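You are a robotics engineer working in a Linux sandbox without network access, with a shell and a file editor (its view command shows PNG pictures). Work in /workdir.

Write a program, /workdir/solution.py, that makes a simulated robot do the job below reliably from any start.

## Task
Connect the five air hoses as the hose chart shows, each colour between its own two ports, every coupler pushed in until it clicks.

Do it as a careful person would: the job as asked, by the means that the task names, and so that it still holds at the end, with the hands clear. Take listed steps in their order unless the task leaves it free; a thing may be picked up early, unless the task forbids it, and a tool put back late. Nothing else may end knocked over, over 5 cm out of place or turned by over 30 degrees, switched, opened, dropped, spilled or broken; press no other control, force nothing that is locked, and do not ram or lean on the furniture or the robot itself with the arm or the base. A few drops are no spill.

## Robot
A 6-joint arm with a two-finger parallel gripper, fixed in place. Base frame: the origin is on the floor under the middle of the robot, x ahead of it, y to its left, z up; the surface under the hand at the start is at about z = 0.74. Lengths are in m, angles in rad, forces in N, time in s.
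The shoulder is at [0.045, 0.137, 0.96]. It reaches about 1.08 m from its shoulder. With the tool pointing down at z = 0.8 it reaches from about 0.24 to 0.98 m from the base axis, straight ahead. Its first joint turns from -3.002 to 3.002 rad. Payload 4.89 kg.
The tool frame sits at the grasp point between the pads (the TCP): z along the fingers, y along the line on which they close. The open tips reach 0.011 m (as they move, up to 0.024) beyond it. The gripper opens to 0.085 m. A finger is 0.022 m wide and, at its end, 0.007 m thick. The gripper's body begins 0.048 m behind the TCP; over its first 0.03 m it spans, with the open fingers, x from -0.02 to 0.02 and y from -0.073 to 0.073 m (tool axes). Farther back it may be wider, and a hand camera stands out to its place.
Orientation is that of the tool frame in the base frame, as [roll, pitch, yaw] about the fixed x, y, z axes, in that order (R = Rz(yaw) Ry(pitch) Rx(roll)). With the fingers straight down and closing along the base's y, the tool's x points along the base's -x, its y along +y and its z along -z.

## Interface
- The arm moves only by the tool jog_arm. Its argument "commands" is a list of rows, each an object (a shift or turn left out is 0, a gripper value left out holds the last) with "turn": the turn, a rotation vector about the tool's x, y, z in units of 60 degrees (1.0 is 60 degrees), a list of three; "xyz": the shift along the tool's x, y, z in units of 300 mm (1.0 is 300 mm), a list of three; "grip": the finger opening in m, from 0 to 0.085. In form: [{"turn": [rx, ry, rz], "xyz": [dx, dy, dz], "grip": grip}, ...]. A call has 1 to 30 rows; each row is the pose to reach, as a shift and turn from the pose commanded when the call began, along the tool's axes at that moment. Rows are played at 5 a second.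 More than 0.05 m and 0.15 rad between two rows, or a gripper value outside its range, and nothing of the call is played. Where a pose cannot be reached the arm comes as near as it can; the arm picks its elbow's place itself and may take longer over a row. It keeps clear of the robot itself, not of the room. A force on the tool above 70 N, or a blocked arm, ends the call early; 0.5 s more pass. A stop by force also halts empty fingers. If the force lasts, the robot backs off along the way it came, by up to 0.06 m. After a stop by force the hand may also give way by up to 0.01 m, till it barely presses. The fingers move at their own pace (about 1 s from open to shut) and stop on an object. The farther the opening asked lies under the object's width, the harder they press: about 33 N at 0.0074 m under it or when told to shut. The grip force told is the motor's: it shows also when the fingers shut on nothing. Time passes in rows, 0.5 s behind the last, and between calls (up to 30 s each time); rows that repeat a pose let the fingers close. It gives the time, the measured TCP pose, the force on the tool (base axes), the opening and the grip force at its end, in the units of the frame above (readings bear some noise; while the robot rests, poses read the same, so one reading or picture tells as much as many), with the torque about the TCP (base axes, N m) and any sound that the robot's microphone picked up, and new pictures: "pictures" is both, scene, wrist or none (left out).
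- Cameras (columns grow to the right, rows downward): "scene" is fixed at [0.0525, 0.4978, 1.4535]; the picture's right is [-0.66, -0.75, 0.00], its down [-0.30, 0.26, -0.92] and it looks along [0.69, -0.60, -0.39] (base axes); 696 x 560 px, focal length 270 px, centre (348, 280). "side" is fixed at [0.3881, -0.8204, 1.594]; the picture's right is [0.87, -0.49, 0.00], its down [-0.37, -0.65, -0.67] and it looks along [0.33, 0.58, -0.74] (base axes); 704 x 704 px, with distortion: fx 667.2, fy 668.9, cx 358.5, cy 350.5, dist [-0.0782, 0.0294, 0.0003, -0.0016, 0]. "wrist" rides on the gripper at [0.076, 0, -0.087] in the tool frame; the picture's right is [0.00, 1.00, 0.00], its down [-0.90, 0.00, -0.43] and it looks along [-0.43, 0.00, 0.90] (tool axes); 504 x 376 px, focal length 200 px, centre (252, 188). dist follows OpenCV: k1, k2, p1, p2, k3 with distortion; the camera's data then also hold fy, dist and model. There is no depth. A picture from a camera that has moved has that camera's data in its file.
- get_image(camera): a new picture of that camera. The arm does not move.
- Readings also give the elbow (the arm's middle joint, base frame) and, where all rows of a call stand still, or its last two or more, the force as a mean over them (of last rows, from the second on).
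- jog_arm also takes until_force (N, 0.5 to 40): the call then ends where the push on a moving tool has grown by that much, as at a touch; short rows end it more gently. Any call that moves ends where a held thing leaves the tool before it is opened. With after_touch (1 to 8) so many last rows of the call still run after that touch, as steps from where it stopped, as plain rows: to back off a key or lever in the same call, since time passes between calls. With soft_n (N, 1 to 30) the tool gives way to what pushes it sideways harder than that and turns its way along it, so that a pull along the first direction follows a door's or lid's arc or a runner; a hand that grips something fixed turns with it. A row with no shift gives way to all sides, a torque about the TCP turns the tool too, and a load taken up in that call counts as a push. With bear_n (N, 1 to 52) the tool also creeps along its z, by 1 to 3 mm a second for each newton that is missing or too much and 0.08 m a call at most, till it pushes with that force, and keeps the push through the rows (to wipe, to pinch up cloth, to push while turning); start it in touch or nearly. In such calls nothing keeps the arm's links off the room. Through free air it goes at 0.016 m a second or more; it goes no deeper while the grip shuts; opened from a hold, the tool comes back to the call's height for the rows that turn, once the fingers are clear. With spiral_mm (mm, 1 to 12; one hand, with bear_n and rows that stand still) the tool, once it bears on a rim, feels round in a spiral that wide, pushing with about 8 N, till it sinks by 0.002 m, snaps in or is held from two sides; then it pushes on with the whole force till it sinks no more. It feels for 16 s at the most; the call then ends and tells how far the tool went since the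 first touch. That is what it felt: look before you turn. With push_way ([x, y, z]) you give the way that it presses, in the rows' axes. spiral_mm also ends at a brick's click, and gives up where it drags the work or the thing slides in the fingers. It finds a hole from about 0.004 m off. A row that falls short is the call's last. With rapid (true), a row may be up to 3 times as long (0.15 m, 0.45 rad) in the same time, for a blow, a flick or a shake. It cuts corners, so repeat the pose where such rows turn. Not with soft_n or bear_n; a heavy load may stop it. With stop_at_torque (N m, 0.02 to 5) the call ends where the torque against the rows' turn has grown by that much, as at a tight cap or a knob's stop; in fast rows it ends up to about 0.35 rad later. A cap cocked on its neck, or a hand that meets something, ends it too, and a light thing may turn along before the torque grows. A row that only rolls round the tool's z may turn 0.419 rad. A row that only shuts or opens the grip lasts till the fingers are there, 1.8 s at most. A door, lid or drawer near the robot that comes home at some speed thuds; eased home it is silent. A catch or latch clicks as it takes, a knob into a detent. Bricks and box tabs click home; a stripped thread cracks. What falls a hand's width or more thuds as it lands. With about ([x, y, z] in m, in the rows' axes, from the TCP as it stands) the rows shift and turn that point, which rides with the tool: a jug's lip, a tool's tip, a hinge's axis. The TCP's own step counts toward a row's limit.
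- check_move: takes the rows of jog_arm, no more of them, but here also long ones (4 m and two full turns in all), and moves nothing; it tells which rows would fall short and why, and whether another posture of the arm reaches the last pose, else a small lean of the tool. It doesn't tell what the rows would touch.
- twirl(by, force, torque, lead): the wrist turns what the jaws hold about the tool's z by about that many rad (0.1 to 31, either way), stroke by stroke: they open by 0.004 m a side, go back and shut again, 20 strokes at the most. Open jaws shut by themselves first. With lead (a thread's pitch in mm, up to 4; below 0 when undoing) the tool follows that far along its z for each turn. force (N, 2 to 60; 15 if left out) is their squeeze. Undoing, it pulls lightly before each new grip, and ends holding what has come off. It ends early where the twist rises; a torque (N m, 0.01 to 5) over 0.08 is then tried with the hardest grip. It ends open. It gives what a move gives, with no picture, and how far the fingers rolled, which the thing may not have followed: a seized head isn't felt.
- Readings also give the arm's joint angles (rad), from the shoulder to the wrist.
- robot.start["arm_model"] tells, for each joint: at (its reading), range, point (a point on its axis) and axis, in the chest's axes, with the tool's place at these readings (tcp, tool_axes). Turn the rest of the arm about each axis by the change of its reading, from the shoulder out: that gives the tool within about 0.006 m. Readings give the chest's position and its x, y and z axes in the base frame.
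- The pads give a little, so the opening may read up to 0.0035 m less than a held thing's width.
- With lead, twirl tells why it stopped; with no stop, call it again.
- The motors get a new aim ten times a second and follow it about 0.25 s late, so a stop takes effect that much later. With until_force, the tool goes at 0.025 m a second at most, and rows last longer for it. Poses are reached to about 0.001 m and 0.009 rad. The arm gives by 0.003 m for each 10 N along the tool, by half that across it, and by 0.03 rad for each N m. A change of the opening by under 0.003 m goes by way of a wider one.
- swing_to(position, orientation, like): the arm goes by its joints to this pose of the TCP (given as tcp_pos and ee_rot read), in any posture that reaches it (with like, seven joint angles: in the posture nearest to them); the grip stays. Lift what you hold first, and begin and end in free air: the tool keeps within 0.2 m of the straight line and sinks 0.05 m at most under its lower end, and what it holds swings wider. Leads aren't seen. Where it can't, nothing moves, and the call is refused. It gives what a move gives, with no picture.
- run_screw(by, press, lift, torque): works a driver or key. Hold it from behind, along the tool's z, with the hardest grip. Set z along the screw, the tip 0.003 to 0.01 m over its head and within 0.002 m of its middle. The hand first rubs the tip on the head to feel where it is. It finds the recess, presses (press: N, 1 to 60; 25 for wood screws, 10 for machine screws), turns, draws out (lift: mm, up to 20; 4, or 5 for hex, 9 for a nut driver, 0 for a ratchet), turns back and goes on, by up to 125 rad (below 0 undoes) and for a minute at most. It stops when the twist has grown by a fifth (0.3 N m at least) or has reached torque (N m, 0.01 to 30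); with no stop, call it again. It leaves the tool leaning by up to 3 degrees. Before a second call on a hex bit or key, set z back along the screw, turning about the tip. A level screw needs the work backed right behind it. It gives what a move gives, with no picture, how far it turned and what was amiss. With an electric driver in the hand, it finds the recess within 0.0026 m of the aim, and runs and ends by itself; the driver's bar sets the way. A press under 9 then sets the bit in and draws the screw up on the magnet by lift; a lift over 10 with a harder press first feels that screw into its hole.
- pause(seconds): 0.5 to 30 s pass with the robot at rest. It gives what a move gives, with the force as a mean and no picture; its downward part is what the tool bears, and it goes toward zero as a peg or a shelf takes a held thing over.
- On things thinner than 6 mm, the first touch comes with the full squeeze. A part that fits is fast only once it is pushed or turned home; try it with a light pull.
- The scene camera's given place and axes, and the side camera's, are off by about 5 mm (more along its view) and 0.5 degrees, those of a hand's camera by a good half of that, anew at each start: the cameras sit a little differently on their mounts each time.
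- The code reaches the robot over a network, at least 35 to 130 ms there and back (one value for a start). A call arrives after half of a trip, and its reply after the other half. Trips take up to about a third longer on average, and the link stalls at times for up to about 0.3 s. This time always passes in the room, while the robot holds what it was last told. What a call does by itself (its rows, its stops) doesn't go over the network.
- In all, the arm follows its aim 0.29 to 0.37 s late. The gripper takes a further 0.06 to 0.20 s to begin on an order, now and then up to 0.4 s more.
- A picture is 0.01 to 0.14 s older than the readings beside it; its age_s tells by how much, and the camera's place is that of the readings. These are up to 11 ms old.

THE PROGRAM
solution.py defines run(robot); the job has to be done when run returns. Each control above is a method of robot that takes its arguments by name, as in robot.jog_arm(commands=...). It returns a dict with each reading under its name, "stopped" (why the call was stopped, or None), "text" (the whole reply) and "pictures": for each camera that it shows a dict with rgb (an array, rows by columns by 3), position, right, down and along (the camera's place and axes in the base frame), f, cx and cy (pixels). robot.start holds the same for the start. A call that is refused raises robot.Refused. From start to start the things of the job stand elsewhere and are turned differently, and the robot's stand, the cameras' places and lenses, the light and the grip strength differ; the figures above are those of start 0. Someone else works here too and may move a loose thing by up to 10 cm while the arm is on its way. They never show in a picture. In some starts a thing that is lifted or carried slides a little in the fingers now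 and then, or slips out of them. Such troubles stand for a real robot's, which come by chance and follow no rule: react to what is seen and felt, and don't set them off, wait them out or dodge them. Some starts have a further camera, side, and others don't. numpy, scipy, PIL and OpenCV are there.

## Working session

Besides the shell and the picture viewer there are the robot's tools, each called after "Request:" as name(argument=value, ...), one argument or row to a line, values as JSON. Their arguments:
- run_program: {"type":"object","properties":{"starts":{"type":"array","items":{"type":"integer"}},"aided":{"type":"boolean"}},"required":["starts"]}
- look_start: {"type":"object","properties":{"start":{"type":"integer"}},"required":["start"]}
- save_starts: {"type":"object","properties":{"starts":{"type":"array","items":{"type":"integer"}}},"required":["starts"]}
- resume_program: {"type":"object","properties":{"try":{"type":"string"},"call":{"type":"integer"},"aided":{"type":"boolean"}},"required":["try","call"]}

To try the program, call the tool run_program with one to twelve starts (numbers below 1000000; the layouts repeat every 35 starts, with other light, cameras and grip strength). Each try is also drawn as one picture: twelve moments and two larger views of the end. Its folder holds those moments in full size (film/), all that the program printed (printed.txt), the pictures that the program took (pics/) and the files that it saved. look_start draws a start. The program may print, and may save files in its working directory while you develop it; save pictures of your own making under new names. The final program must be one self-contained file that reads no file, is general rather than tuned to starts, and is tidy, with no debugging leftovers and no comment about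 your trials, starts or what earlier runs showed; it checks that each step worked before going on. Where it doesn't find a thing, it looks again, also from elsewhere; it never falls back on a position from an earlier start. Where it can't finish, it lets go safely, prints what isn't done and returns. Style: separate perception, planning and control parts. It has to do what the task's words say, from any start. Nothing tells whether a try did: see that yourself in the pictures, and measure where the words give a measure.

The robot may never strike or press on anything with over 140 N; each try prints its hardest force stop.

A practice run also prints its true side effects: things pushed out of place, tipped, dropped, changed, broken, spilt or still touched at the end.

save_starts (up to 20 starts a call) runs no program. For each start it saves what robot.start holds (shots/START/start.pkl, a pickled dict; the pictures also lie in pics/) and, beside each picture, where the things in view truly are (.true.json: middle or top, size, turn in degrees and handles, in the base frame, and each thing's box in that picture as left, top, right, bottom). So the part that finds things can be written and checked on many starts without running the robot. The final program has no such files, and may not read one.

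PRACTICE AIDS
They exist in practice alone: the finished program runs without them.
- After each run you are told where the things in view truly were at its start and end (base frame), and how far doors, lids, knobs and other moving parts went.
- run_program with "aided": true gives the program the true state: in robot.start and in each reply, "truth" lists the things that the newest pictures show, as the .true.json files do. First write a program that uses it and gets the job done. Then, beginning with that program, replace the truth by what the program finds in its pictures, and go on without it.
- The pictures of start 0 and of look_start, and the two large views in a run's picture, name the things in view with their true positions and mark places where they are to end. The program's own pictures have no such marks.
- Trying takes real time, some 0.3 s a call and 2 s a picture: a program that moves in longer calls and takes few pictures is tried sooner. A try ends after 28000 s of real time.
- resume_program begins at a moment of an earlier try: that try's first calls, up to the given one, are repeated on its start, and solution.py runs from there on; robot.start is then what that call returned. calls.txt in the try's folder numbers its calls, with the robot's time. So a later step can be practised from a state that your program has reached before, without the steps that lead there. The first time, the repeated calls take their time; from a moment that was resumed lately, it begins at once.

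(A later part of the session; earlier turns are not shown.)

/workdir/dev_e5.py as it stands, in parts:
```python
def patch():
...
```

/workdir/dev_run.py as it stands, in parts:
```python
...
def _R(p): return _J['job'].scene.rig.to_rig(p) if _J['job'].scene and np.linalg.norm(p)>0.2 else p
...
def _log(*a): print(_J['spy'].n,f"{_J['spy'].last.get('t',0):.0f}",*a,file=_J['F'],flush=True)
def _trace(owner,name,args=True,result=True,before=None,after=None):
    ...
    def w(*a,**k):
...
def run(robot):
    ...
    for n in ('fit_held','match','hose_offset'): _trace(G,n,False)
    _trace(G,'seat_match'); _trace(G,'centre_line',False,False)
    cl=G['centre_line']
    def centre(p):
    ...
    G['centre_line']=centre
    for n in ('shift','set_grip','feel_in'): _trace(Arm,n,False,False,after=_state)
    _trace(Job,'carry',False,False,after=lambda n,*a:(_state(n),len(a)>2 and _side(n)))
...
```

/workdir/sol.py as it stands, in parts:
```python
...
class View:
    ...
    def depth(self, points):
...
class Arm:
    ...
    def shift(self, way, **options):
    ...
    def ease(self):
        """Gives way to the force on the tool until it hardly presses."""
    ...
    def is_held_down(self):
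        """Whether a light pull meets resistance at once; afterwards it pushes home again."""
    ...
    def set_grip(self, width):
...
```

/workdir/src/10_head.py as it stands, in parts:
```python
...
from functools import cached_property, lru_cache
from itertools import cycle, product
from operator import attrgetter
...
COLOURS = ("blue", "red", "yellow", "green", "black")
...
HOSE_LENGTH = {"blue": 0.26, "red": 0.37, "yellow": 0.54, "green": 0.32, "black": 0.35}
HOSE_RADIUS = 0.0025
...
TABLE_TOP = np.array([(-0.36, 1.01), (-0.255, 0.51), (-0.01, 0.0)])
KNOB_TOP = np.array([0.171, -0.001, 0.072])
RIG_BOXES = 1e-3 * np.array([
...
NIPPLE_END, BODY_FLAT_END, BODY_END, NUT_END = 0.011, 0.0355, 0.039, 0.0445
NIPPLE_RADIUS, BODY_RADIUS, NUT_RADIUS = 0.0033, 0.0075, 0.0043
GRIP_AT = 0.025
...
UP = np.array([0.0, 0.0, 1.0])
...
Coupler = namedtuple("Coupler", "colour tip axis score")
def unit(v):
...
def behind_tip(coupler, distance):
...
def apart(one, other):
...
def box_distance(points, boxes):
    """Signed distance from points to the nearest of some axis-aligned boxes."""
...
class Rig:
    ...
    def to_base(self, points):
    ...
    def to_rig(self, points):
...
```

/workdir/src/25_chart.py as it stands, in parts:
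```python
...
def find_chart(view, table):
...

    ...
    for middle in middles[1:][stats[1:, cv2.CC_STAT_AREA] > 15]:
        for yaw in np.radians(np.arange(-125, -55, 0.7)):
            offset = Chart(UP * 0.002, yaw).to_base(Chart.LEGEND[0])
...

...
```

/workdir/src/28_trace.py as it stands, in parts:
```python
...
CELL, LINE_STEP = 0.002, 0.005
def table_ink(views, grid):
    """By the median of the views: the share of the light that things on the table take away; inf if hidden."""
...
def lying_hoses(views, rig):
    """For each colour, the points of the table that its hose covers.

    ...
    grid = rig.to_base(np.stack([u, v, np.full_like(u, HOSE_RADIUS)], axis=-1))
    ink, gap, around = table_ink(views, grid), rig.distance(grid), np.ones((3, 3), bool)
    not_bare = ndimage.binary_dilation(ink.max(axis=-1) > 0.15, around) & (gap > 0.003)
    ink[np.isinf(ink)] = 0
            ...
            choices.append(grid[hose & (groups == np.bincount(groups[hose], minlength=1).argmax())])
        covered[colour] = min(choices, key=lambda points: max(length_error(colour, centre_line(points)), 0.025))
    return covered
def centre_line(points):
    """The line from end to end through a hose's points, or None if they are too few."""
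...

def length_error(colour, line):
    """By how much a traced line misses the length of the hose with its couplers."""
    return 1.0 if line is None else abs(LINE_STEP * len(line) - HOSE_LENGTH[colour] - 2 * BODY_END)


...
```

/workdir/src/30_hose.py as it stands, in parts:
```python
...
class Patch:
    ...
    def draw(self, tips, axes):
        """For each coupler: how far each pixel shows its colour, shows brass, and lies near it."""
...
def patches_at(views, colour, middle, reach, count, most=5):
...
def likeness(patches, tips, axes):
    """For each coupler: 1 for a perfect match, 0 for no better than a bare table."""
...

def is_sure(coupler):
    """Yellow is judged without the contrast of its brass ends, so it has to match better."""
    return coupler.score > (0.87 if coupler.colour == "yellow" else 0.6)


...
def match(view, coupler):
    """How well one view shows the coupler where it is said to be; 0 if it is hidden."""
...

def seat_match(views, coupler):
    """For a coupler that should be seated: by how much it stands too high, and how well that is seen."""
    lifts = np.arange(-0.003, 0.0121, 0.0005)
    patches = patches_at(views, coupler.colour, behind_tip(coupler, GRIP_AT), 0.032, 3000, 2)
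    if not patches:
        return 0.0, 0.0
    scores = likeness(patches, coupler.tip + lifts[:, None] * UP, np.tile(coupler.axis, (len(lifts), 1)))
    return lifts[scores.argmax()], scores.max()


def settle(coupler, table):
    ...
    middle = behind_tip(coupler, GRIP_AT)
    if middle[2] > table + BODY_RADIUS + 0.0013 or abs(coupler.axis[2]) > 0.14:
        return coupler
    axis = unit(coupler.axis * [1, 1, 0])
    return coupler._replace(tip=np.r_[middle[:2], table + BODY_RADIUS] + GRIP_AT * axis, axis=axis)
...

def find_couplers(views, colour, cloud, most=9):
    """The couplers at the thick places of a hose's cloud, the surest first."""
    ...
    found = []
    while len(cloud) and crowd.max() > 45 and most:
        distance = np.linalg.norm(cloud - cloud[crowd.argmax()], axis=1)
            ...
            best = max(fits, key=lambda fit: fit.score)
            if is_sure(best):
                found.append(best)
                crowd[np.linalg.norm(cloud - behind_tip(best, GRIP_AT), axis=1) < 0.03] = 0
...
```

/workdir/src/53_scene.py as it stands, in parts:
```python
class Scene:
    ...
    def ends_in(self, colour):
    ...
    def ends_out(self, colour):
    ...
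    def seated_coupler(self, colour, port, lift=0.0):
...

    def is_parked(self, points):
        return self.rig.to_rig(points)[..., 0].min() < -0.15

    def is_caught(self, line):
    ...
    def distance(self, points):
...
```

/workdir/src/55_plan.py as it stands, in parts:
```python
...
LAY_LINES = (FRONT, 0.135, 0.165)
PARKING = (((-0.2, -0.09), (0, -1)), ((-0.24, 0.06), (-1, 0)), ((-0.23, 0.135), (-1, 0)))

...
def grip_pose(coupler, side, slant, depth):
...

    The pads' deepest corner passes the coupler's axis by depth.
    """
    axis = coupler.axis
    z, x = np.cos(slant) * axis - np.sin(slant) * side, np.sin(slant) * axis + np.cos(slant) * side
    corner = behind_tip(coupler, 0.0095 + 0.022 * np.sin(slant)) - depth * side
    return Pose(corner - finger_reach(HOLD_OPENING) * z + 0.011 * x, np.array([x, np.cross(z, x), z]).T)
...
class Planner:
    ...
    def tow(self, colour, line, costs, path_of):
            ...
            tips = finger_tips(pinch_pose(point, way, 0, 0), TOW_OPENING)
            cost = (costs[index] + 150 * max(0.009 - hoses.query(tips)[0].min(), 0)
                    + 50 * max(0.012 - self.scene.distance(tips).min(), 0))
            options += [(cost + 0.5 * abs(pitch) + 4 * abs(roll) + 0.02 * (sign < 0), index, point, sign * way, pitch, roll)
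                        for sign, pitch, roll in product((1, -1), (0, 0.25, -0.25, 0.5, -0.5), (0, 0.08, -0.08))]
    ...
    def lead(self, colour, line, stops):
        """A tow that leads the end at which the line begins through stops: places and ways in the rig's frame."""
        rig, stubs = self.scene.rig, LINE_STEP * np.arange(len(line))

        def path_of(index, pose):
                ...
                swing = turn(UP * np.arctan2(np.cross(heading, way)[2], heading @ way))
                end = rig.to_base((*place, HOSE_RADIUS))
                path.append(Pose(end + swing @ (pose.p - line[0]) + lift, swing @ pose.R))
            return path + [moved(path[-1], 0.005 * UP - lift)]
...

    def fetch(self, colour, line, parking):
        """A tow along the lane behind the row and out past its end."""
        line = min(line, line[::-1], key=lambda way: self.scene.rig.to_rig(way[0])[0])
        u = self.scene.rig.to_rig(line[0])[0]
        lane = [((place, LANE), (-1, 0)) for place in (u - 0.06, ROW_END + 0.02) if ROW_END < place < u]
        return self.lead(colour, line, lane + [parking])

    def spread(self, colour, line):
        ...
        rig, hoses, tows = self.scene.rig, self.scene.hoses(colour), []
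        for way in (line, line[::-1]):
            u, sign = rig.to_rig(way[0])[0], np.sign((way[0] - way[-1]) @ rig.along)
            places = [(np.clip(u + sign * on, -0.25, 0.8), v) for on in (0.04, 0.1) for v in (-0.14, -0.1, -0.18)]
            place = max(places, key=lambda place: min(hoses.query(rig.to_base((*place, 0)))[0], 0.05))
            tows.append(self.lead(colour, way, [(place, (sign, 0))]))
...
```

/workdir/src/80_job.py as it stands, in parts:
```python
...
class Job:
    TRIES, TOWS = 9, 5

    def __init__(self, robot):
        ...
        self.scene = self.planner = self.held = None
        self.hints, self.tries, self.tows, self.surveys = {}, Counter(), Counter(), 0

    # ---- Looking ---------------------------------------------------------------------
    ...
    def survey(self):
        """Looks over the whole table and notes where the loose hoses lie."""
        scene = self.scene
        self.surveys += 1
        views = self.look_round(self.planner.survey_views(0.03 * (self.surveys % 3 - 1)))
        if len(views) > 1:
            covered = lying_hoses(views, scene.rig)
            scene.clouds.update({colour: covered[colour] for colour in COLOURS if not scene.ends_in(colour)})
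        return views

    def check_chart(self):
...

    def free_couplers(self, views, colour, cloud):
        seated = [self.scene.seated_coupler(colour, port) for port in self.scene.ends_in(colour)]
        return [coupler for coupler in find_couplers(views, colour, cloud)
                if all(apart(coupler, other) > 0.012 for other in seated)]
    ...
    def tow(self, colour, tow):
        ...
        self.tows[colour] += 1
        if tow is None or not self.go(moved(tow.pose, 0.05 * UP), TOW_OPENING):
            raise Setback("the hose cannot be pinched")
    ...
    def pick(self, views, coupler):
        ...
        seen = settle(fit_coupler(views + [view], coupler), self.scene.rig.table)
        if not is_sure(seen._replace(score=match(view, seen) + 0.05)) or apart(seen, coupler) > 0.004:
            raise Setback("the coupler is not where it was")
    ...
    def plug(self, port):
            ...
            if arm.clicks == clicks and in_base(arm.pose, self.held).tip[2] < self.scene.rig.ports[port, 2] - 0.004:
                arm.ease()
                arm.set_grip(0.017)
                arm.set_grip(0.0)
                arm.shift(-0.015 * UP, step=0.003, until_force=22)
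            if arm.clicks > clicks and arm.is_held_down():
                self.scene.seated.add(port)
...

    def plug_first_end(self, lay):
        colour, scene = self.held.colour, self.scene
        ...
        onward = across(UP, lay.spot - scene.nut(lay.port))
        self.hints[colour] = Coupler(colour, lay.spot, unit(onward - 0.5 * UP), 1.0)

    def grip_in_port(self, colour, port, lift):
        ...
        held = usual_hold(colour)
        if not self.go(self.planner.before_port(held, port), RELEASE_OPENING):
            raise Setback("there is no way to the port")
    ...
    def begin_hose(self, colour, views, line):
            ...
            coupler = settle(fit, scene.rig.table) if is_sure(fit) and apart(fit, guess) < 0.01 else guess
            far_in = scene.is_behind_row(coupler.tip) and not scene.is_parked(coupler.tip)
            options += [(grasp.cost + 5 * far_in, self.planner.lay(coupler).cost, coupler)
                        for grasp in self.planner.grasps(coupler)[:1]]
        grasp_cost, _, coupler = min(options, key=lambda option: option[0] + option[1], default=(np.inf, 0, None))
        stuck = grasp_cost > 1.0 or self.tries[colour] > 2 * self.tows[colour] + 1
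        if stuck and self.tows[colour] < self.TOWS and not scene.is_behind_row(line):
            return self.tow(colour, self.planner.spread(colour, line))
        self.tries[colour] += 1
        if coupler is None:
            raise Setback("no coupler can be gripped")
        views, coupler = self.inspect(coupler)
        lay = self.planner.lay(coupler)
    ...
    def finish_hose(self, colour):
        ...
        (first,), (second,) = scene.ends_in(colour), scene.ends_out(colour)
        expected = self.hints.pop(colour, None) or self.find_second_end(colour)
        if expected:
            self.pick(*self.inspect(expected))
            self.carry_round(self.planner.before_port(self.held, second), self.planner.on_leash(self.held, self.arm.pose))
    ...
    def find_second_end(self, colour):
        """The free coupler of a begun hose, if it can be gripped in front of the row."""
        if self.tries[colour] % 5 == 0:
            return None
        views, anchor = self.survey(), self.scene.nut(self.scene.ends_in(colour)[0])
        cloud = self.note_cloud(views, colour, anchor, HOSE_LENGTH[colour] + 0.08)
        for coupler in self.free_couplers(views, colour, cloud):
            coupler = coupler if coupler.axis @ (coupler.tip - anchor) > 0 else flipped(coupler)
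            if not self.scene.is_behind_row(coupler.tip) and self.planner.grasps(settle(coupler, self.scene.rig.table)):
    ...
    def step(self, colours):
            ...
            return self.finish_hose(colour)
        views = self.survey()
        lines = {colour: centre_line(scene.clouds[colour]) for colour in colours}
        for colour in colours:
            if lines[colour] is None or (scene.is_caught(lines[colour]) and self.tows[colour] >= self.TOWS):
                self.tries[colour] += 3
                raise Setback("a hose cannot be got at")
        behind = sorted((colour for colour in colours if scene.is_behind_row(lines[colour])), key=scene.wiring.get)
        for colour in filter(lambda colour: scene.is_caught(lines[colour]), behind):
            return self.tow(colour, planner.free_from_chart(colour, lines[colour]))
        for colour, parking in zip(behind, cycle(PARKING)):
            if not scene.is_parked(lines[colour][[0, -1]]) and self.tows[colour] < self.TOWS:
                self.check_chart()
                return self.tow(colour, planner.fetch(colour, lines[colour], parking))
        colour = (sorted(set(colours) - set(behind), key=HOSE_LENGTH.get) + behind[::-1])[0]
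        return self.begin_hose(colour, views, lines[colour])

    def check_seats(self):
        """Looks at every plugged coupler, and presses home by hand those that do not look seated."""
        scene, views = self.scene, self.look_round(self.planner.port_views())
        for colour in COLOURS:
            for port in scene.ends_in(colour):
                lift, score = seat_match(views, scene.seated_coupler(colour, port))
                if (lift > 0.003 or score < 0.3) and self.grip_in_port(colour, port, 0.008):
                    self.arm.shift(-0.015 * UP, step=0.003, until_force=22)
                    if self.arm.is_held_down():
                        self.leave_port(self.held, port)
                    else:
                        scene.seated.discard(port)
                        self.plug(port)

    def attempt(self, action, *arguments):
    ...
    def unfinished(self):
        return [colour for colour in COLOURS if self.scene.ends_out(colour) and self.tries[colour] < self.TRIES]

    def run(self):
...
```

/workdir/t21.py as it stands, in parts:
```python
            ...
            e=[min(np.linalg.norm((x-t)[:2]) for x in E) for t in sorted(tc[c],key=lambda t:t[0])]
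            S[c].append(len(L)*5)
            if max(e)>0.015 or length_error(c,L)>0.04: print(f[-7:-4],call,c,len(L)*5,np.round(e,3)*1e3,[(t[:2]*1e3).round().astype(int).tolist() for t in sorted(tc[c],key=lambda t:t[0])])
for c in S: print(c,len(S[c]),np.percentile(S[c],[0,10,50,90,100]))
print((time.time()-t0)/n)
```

View /workdir/v/a.png

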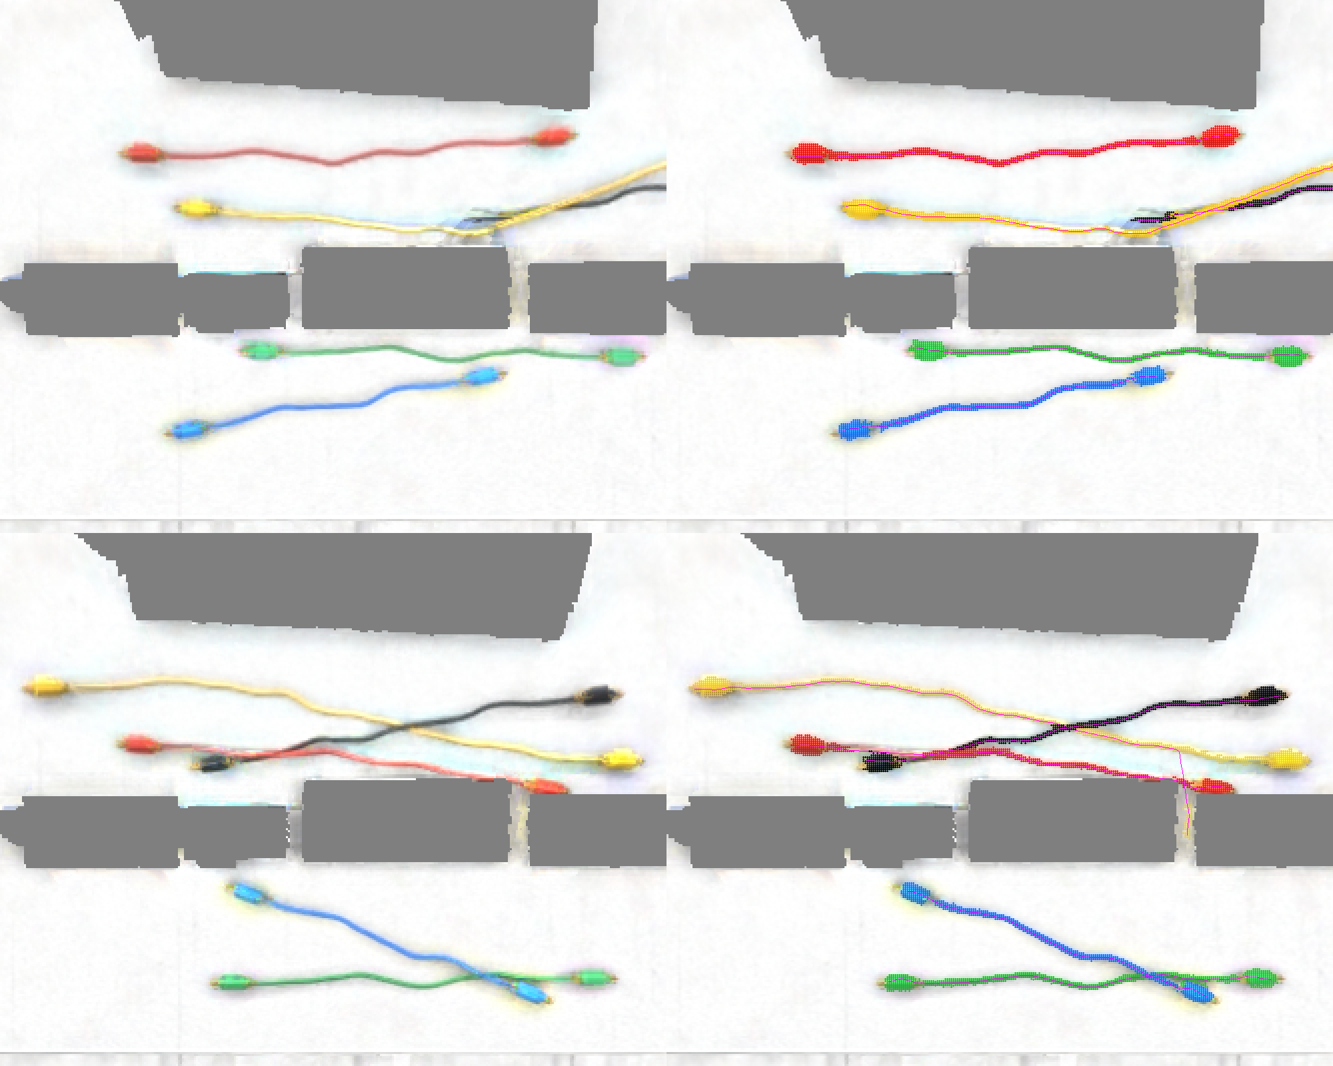

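```bash
cd /workdir; python3 - <<'E'
def sub(p,*pairs):
    p='src/'+p; s=open(p).read()
    for a,b in zip(pairs[::2],pairs[1::2]):
        assert s.count(a)==1,(p,a[:60],s.count(a)); s=s.replace(a,b)
    open(p,'w').write(s)
open('ed.py','w').write('''def sub(p,*pairs):
    p='src/'+p; s=open(p).read()
    for a,b in zip(pairs[::2],pairs[1::2]):
        assert s.count(a)==1,(p,a[:60],s.count(a)); s=s.replace(a,b)
    open(p,'w').write(s)
''')
sub('10_head.py','''KNOB_TOP =''','''ROW = np.array([(-0.014, 0.629), (-0.028, 0.015), (0.0, 0.048)])
KNOB_TOP =''')
sub('28_trace.py','''    ink, gap, around = table_ink(views, grid), rig.distance(grid), np.ones((3, 3), bool)
''','''    ink, around = table_ink(views, grid), np.ones((3, 3), bool)
    gap = np.minimum(rig.distance(grid), box_distance(rig.to_rig(grid), [ROW]))
''',
'''key=lambda points: max(length_error(colour, centre_line(points)), 0.025))''',
'''key=lambda points: max(abs(shortfall(colour, centre_line(points))), 0.025))''',
'''def length_error(colour, line):
    """By how much a traced line misses the length of the hose with its couplers."""
    return 1.0 if line is None else abs(LINE_STEP * len(line) - HOSE_LENGTH[colour] - 2 * BODY_END)
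''','''def shortfall(colour, line):
    """By how much a traced line is shorter than the hose with its couplers."""
    return 1.0 if line is None else HOSE_LENGTH[colour] + 0.082 - LINE_STEP * len(line)


def begins_with_coupler(line, points):
    return np.sum(np.linalg.norm(points - line[4], axis=1) < 0.012) > 65
''')
sub('25_chart.py','np.arange(-125, -55, 0.7)','np.arange(-140, -40, 0.7)')
sub('30_hose.py','''def is_sure(coupler):
    """Yellow is judged without the contrast of its brass ends, so it has to match better."""
    return coupler.score > (0.87 if coupler.colour == "yellow" else 0.6)
''','''def is_sure(coupler, allowance=0.0):
    """Yellow is judged without the contrast of its brass ends, so it has to match better."""
    return coupler.score + allowance > (0.87 if coupler.colour == "yellow" else 0.6)
''',
'''def seat_match(views, coupler):
    """For a coupler that should be seated: by how much it stands too high, and how well that is seen."""
    lifts = np.arange(-0.003, 0.0121, 0.0005)
    patches = patches_at(views, coupler.colour, behind_tip(coupler, GRIP_AT), 0.032, 3000, 2)
    if not patches:
        return 0.0, 0.0
    scores = likeness(patches, coupler.tip + lifts[:, None] * UP, np.tile(coupler.axis, (len(lifts), 1)))
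    return lifts[scores.argmax()], scores.max()
''','''def seat_lift(views, coupler):
    """By how much a coupler that should be seated is seen to stand too high; inf if it is gone.

    The best view decides, as other hoses may hang in front of it.
    """
    lifts = np.arange(-0.003, 0.0121, 0.0005)
    tips, axes = coupler.tip + lifts[:, None] * UP, np.tile(coupler.axis, (len(lifts), 1))
    patches = patches_at(views, coupler.colour, behind_tip(coupler, GRIP_AT), 0.032, 3000, 3)
    if not patches:
        return 0.0
    if all(np.average(patch.body, weights=patch.draw(tips, axes)[0][6] + 1e-9) < 0.25 for patch in patches):
        return np.inf
    scores = np.max([likeness([patch], tips, axes) for patch in patches], axis=0)
    return lifts[scores.argmax()] if scores.max() > 0.4 else 0.0
''',
'''    if middle[2] > table + BODY_RADIUS + 0.0013 or abs(coupler.axis[2]) > 0.14:
        return coupler
''','''    if middle[2] > table + BODY_RADIUS + 0.0013:
        return coupler
''',
'''def find_couplers(views, colour, cloud, most=9):''','''def find_couplers(views, colour, cloud, allowance, most=9):''',
'''            if is_sure(best):
                found''','''            if is_sure(best, allowance):
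                found''',
'crowd.max() > 45','crowd.max() > 30')
sub('55_plan.py','''    The pads' deepest corner passes the coupler's axis by depth.
    """''','''    The pads' deepest corner passes the coupler's axis by depth. At a steep slant their
    other corner lies beside the nipple, and has to stay above the port's ring.
    """''',
'''    corner = behind_tip(coupler, 0.0095 + 0.022 * np.sin(slant)) - depth * side''',
'''    corner = behind_tip(coupler, (0.0125 if slant > 1 else 0.0095) + 0.022 * np.sin(slant)) - depth * side''',
'''            cost = (costs[index] + 150 * max(0.009 - hoses.query(tips)[0].min(), 0)
                    + 50 * max(0.012 - self.scene.distance(tips).min(), 0))
''','''            crowding = 0.009 - hoses.query(np.r_[tips, [point]])[0].min()
            if crowding > 0.005:
                continue
            cost = costs[index] + 150 * max(crowding, 0) + 50 * max(0.012 - self.scene.distance(tips).min(), 0)
''',
'''        rig, stubs = self.scene.rig, LINE_STEP * np.arange(len(line))
''','''        rig, stubs, unseen = self.scene.rig, LINE_STEP * np.arange(len(line)), max(shortfall(colour, line) - 0.02, 0)
''',
'''                end = rig.to_base((*place, HOSE_RADIUS))
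''','''                end = rig.to_base((*place, HOSE_RADIUS)) - unseen * way
''',
'''    def fetch(self, colour, line, parking):
        """A tow along the lane behind the row and out past its end."""
''','''    def fetch(self, colour, line):
        """A tow along the lane behind the row and out past its end."""
''','''lane + [parking])''','''lane + [PARKING.get(colour, PARKING["black"])])''',
'''PARKING = (((-0.2, -0.09), (0, -1)), ((-0.24, 0.06), (-1, 0)), ((-0.23, 0.135), (-1, 0)))''',
'''PARKING = {"yellow": ((-0.2, -0.09), (0, -1)), "red": ((-0.24, 0.06), (-1, 0)), "black": ((-0.23, 0.135), (-1, 0))}''',
'''        for way in (line, line[::-1]):
            u, sign''','''        for way in (line, line[::-1]):
            if self.scene.is_far_in(way[0]):
                continue
            u, sign''')
sub('53_scene.py','''    def is_parked(self, points):
        return self.rig.to_rig(points)[..., 0].min() < -0.15
''','''    def is_far_in(self, points):
        """Whether the points lie behind the row, with none out past its end."""
        return self.is_behind_row(points) and self.rig.to_rig(points)[..., 0].min() > -0.15
''')
sub('80_job.py','''    TRIES, TOWS = 9, 5''','''    TRIES, TOWS = 12, 6''',
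'''        self.hints, self.tries, self.tows, self.surveys = {}, Counter(), Counter(), 0
''','''        self.hints, self.tried_ends, self.surveys = {}, [], 0
        self.tries, self.tows, self.misses = Counter(), Counter(), Counter()
''',
'''        """Looks over the whole table and notes where the loose hoses lie."""
        scene = self.scene
        self.surveys += 1
        views = self.look_round(self.planner.survey_views(0.03 * (self.surveys % 3 - 1)))
        if len(views) > 1:
            covered = lying_hoses(views, scene.rig)
            scene.clouds.update({colour: covered[colour] for colour in COLOURS if not scene.ends_in(colour)})
        return views
''','''        """Looks over the whole table; gives the views and the centre lines of the loose hoses."""
        scene, lines = self.scene, {}
        self.surveys += 1
        views = self.look_round(self.planner.survey_views(0.03 * (self.surveys % 3 - 1)))
        for colour, points in lying_hoses(views, scene.rig).items() if len(views) > 1 else ():
            line = None if scene.ends_in(colour) else centre_line(points)
            if line is not None:
                lines[colour], scene.clouds[colour] = line, np.r_[points, line]
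        return views, lines
''',
'''    def free_couplers(self, views, colour, cloud):''','''    def free_couplers(self, views, colour, cloud, allowance=0.0):''',
'find_couplers(views, colour, cloud)','find_couplers(views, colour, cloud, allowance)',
'''        if not is_sure(seen._replace(score=match(view, seen) + 0.05)) or''','''        if not is_sure(seen._replace(score=match(view, seen)), 0.05) or''',
'''                arm.ease()
                arm.set_grip(0.017)
                arm.set_grip(0.0)
                arm.shift(-0.015 * UP, step=0.003, until_force=22)
''','''                self.push_from_higher_up()
''',
'''    def plug_first_end(self, lay):''','''    def push_from_higher_up(self):
        """For a coupler that is stuck in its port: lets it right itself, takes a higher grip and pushes."""
        arm = self.arm
        arm.ease()
        arm.set_grip(0.017)
        if self.held.tip @ self.held.axis < 0.036:
            arm.shift(0.002 * UP)
            self.held = self.held._replace(tip=self.held.tip + 0.002 * self.held.axis)
        arm.set_grip(0.0)
        arm.shift(-0.015 * UP, step=0.003, until_force=22)

    def plug_first_end(self, lay):''',
'''        self.hints[colour] = Coupler(colour, lay.spot, unit(onward - 0.5 * UP), 1.0)
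''','''        drawn_in = 0.7 * (lay.out - 0.08) * scene.rig.back
        self.hints[colour], self.misses[colour] = Coupler(colour, lay.spot + drawn_in, unit(onward - 0.5 * UP), 1.0), 0
''',
'''            far_in = scene.is_behind_row(coupler.tip) and not scene.is_parked(coupler.tip)
            options += [(grasp.cost + 5 * far_in, self.planner.lay(coupler).cost, coupler)
                        for grasp in self.planner.grasps(coupler)[:1]]
''','''            doubt = (5 * scene.is_far_in(coupler.tip) + 2 * (not begins_with_coupler(way, scene.clouds[colour]))
                     + 0.45 * sum(tried.colour == colour and apart(tried, coupler) < 0.02 for tried in self.tried_ends))
            options += [(grasp.cost + doubt, self.planner.lay(coupler).cost, coupler)
                        for grasp in self.planner.grasps(coupler)[:1]]
''',
'''        stuck = grasp_cost > 1.0 or self.tries[colour] > 2 * self.tows[colour] + 1
        if stuck and self.tows[colour] < self.TOWS and not scene.is_behind_row(line):
            return self.tow(colour, self.planner.spread(colour, line))
        self.tries[colour] += 1
        if coupler is None:
            raise Setback("no coupler can be gripped")
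''','''        tow = grasp_cost > 1.0 and self.tows[colour] < self.TOWS and self.planner.spread(colour, line)
        if tow:
            return self.tow(colour, tow)
        self.tries[colour] += 1
        if coupler is None:
            raise Setback("no coupler can be gripped")
        self.tried_ends.append(coupler)
''',
'''        expected = self.hints.pop(colour, None) or self.find_second_end(colour)
        if expected:
''','''        expected = self.misses[colour] < 3 and (self.hints.pop(colour, None) or self.find_second_end(colour))
        self.misses[colour] = (self.misses[colour] + 1) % 4
        if expected:
''',
'''        if self.tries[colour] % 5 == 0:
            return None
        views, anchor = self.survey(), self''','''        (views, _), anchor = self.survey(), self''',
'''        for coupler in self.free_couplers(views, colour, cloud):
            coupler = coupler if''','''        for coupler in self.free_couplers(views, colour, cloud, 0.25):
            coupler = coupler if''',
'''        views = self.survey()
        lines = {colour: centre_line(scene.clouds[colour]) for colour in colours}
        for colour in colours:
            if lines[colour] is None or (scene.is_caught(lines[colour]) and self.tows[colour] >= self.TOWS):
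                self.tries[colour] += 3
                raise Setback("a hose cannot be got at")
        behind = sorted((colour for colour in colours if scene.is_behind_row(lines[colour])), key=scene.wiring.get)
        for colour in filter(lambda colour: scene.is_caught(lines[colour]), behind):
            return self.tow(colour, planner.free_from_chart(colour, lines[colour]))
        for colour, parking in zip(behind, cycle(PARKING)):
            if not scene.is_parked(lines[colour][[0, -1]]) and self.tows[colour] < self.TOWS:
                self.check_chart()
                return self.tow(colour, planner.fetch(colour, lines[colour], parking))
        colour = (sorted(set(colours) - set(behind), key=HOSE_LENGTH.get) + behind[::-1])[0]
        return self.begin_hose(colour, views, lines[colour])
''','''        views, lines = self.survey()
        for colour in colours:
            if colour not in lines or scene.is_caught(lines[colour]):
                self.tries[colour] += 4
                raise Setback("a hose cannot be got at")
        far_in = [colour for colour in colours if scene.is_far_in(lines[colour]) and self.tows[colour] < self.TOWS]
        if far_in:
            self.check_chart()
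        for colour in far_in[::-1]:
            tow = planner.fetch(colour, lines[colour])
            if tow:
                return self.tow(colour, tow)
        return self.begin_hose(colours[0], views, lines[colours[0]])
''',
'''        """Looks at every plugged coupler, and presses home by hand those that do not look seated."""
        scene, views = self.scene, self.look_round(self.planner.port_views())
        for colour in COLOURS:
            for port in scene.ends_in(colour):
                lift, score = seat_match(views, scene.seated_coupler(colour, port))
                if (lift > 0.003 or score < 0.3) and self.grip_in_port(colour, port, 0.008):
                    self.arm.shift(-0.015 * UP, step=0.003, until_force=22)
                    if self.arm.is_held_down():
                        self.leave_port(self.held, port)
                    else:
                        scene.seated.discard(port)
                        self.plug(port)
''','''        """Looks at every plugged coupler; notes those that are gone and presses home those that stand high."""
        scene, views = self.scene, self.look_round(self.planner.port_views())
        for colour in COLOURS:
            for port in scene.ends_in(colour):
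                lift = seat_lift(views, scene.seated_coupler(colour, port))
                if lift == np.inf:
                    scene.seated.discard(port)
                elif lift > 0.0035:
                    self.attempt(self.press_home, colour, port, lift)

    def press_home(self, colour, port, lift):
        if self.grip_in_port(colour, port, lift):
            self.arm.shift(-0.015 * UP, step=0.003, until_force=22)
            if self.arm.is_held_down():
                self.leave_port(self.held, port)
            else:
                self.scene.seated.discard(port)
                self.plug(port)
''',
'''        return [colour for colour in COLOURS if self.scene.ends_out(colour) and self.tries[colour] < self.TRIES]
''','''        """The hoses still to be done; short ones first, as the longer ones arch over them."""
        return [colour for colour in sorted(COLOURS, key=HOSE_LENGTH.get)
                if self.scene.ends_out(colour) and self.tries[colour] < self.TRIES]
''',
'''        if tow is None or not self.go(''','''        if not self.go(''')
sub('10_head.py','from itertools import cycle, product','from itertools import product')
E
sed -i "s/_trace(G,'seat_match')/_trace(G,'seat_lift')/" dev_run.py; sed -i 's/length_error(c,L)/abs(shortfall(c,L))/' t21.py
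python3 - <<'E'
s=open('/workdir/t21.py').read()
s=s.replace("            S[c].append(len(L)*5)","            S[c].append(len(L)*5); G[c]+=[np.sum(np.linalg.norm(cov[c]-w[4],axis=1)<0.012) for w in (L,L[::-1])] if max(e)<0.015 else []; H[c].append(np.sum(np.linalg.norm(cov[c]-L[len(L)//3],axis=1)<0.012))").replace("t0=time","G=collections.defaultdict(list); H=collections.defaultdict(list); t0=time",1).replace("np.percentile(S[c],[0,10,50,90,100]))","np.percentile(S[c],[0,10,50,90,100]),np.percentile(G[c],[0,5,50]),np.percentile(H[c],[50,95,100]))")
open('/workdir/t21.py','w').write(s)
s=open('/workdir/dev_run.py').read()
a=s.index("    cl=G['centre_line']"); b=s.index("    for n in ('shift'")
s=s[:a]+'''    sv=Job.survey
    def survey(self):
        v,L=sv(self); _log('lines',len(v),*[(c[:3],len(l)*5,*(_R(l[[0,-1]])[:,:2]*1e3).round().astype(int).tolist()) for c,l in L.items()]); return v,L
    Job.survey=survey
'''+s[b:]
s=s.replace("; _trace(G,'centre_line',False,False)","")
open('/workdir/dev_run.py','w').write(s)
E
./build.sh; python3 t21.py | grep -v "^145\|^150"; cat t12.py
```

```text
142 460 black 440 [ 3. 20.] [[-224, 136], [173, 117]]
147 242 black 435 [ 3. 16.] [[-222, 138], [171, 88]]
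164 523 black 350 [76.  6.] [[-401, -87], [-9, -133]]
164 554 black 360 [73.  3.] [[-401, -87], [-9, -133]]
blue 85 [325. 330. 330. 335. 335.] [44. 52. 68.] [38. 42. 47.]
red 115 [345. 447. 455. 458. 460.] [28. 64. 87.] [46. 61. 74.]
yellow 128 [610. 625. 630. 635. 640.] [70. 81. 93.] [39. 52. 56.]
green 98 [390. 395. 395. 400. 405.] [25.   57.75 83.  ] [39.   44.45 55.  ]
black 116 [270. 425. 435. 440. 450.] [55. 76. 87.] [28.   54.25 77.  ]
1.464983572130618
from dl import *
O=pickle.load(open('lines.pkl','rb')); np.set_printoptions(suppress=True)
for r,e in O.items():
    rig=e['rig']; sc=Scene(rig,e['chart'],dict(blue=(2,3),red=(1,4),yellow=(0,6),green=(5,8),black=(7,9))); sc.clouds=dict(e['cov'])
    P=Planner(Kinematics(e['start']),Pose(np.array([.076,0,-.087]),np.array([[0,1,0],[-.9,0,-.43],[-.43,0,.9]]).T),sc); o=[]; t=time.time()
    def f(T,L):
        if T is None: return 'NONE'
        i=np.linalg.norm(L-T.point,axis=1).argmin(); return f'{T.cost:.2f}/s{min(i,len(L)-i)*5}/l{np.degrees(np.arccos(-T.pose.R[2,2])):.0f}'
    for c in COLOURS:
        L=e['lines'][c]
        if sc.is_caught(L): T=P.free_from_chart(c,L); o.append('CAUGHT '+c+f(T,L)+f' d={np.linalg.norm(T.point-L[sc.chart.distance(L).argmin()]) if T else 0:.3f}')
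    for c,pk in zip(('yellow','red','black'),PARKING): o.append(c[0]+f(P.fetch(c,e['lines'][c],pk),e['lines'][c]))
    for c in ('blue','green'):
        L=e['lines'][c]; g=[min([x.cost for x in P.grasps(end_coupler(c,l,rig.table))]+[9]) for l in (L,L[::-1])]
        o.append(c[:2]+str(np.round(g,1))+f(P.spread(c,L),L))
    print(r[5:],*o,f'{time.time()-t:.0f}s')
```

```bash
cd /workdir; python3 - <<'E'
from ed import sub
sub('28_trace.py','''    return np.sum(np.linalg.norm(points - line[4], axis=1) < 0.012) > 65
''','''    girth = cKDTree(points).query_ball_point(line, 0.012, return_length=True)
    return girth[4] > 1.15 * np.median(girth)
''')
sub('80_job.py','+ 2 * (not begins','+ 0.7 * (not begins')
E
sed -i "s/    for c,pk in zip(('yellow','red','black'),PARKING): o.append(c\[0\]+f(P.fetch(c,e\['lines'\]\[c\],pk),e\['lines'\]\[c\]))/    for c in ('yellow','red','black'): o.append(c[0]+f(P.fetch(c,e['lines'][c]),e['lines'][c])); sc.clouds[c]=sc.clouds[c][:0]/" t12.py
./build.sh; python3 t11.py >/dev/null; python3 t12.py; ./build.sh dev_log.py dev_run.py; python3 -m pyflakes solution.py 2>/dev/null | head
```

```text
105 y0.30/s65/l0 r0.30/s65/l0 b0.30/s65/l0 bl[0.2 9. ]0.30/s60/l0 gr[0. 0.]0.30/s60/l0 2s
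107 y0.30/s65/l0 r0.30/s60/l0 b0.30/s65/l0 bl[0. 9.]0.46/s60/l0 gr[0.  0.7]0.30/s60/l0 2s
110 CAUGHT black1.47/s200/l5 d=0.074 y0.30/s65/l0 r0.30/s65/l0 b0.30/s60/l0 bl[0. 0.]0.30/s60/l0 gr[0. 0.]0.30/s60/l0 2s
111 y0.30/s60/l0 r0.30/s65/l0 b0.30/s65/l0 bl[0. 0.]0.30/s60/l0 gr[0. 9.]0.30/s60/l0 1s
112 y0.30/s60/l0 r0.30/s65/l0 b0.30/s65/l0 bl[0. 9.]0.30/s60/l0 gr[0.  0.3]0.30/s60/l0 2s
115 CAUGHT red1.06/s180/l14 d=0.069 y1.30/s175/l5 r0.30/s60/l0 b0.42/s65/l14 bl[0. 9.]0.30/s60/l0 gr[0. 9.]0.30/s60/l0 3s
117 y0.30/s60/l0 r0.30/s65/l0 b0.90/s180/l0 bl[0. 9.]0.30/s60/l0 gr[0.  0.6]0.30/s60/l0 2s
120 CAUGHT black1.08/s220/l14 d=0.073 y0.30/s65/l0 r0.30/s60/l0 b0.30/s65/l0 bl[0. 0.]0.30/s60/l0 gr[0. 0.]0.30/s60/l0 1s
132 y0.30/s65/l0 r0.30/s65/l0 b0.95/s190/l0 bl[0.2 9. ]0.30/s60/l0 gr[0. 0.]0.30/s60/l0 2s
135 y0.30/s60/l0 r0.30/s60/l0 b0.30/s60/l0 bl[0.  0.6]0.30/s60/l0 gr[9 9]0.86/s120/l0 4s
136 y0.30/s65/l0 r0.30/s65/l0 b0.30/s60/l0 bl[0.6 9. ]0.35/s70/l0 gr[0. 0.]0.30/s60/l0 2s
138 y0.30/s60/l0 r0.30/s65/l0 b0.30/s65/l0 bl[0.  0.8]0.30/s60/l0 gr[0. 0.]0.30/s60/l0 1s
1 y0.30/s60/l0 r0.30/s60/l0 b0.30/s60/l0 bl[0.  0.3]0.30/s60/l0 gr[0. 0.]0.30/s60/l0 1s
11 y0.30/s60/l0 r0.30/s60/l0 b0.30/s65/l0 bl[0.  1.1]0.30/s60/l0 gr[0. 0.]0.30/s60/l0 1s
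13 y0.30/s60/l0 r0.30/s65/l0 b0.50/s105/l0 bl[0.  0.7]0.30/s60/l0 gr[0. 9.]0.30/s60/l0 2s
16 y0.30/s60/l0 r0.30/s60/l0 b0.30/s65/l0 bl[0.1 0.1]0.30/s60/l0 gr[0.  0.7]0.30/s60/l0 1s
3 y0.50/s100/l0 r0.30/s60/l0 b0.30/s65/l0 bl[0. 9.]0.30/s60/l0 gr[0. 0.]0.30/s60/l0 1s
4 y0.30/s65/l0 r0.65/s135/l0 b0.30/s60/l0 bl[0.9 0. ]0.30/s65/l0 gr[0. 0.]0.30/s60/l0 1s
8 y0.30/s65/l0 r0.30/s60/l0 b0.30/s65/l0 bl[0. 9.]0.30/s60/l0 gr[0. 0.]0.30/s60/l0 1s
9 y0.30/s65/l0 r0.30/s65/l0 b0.30/s65/l0 bl[0.  0.9]0.30/s60/l0 gr[0. 0.]0.30/s60/l0 1s
```

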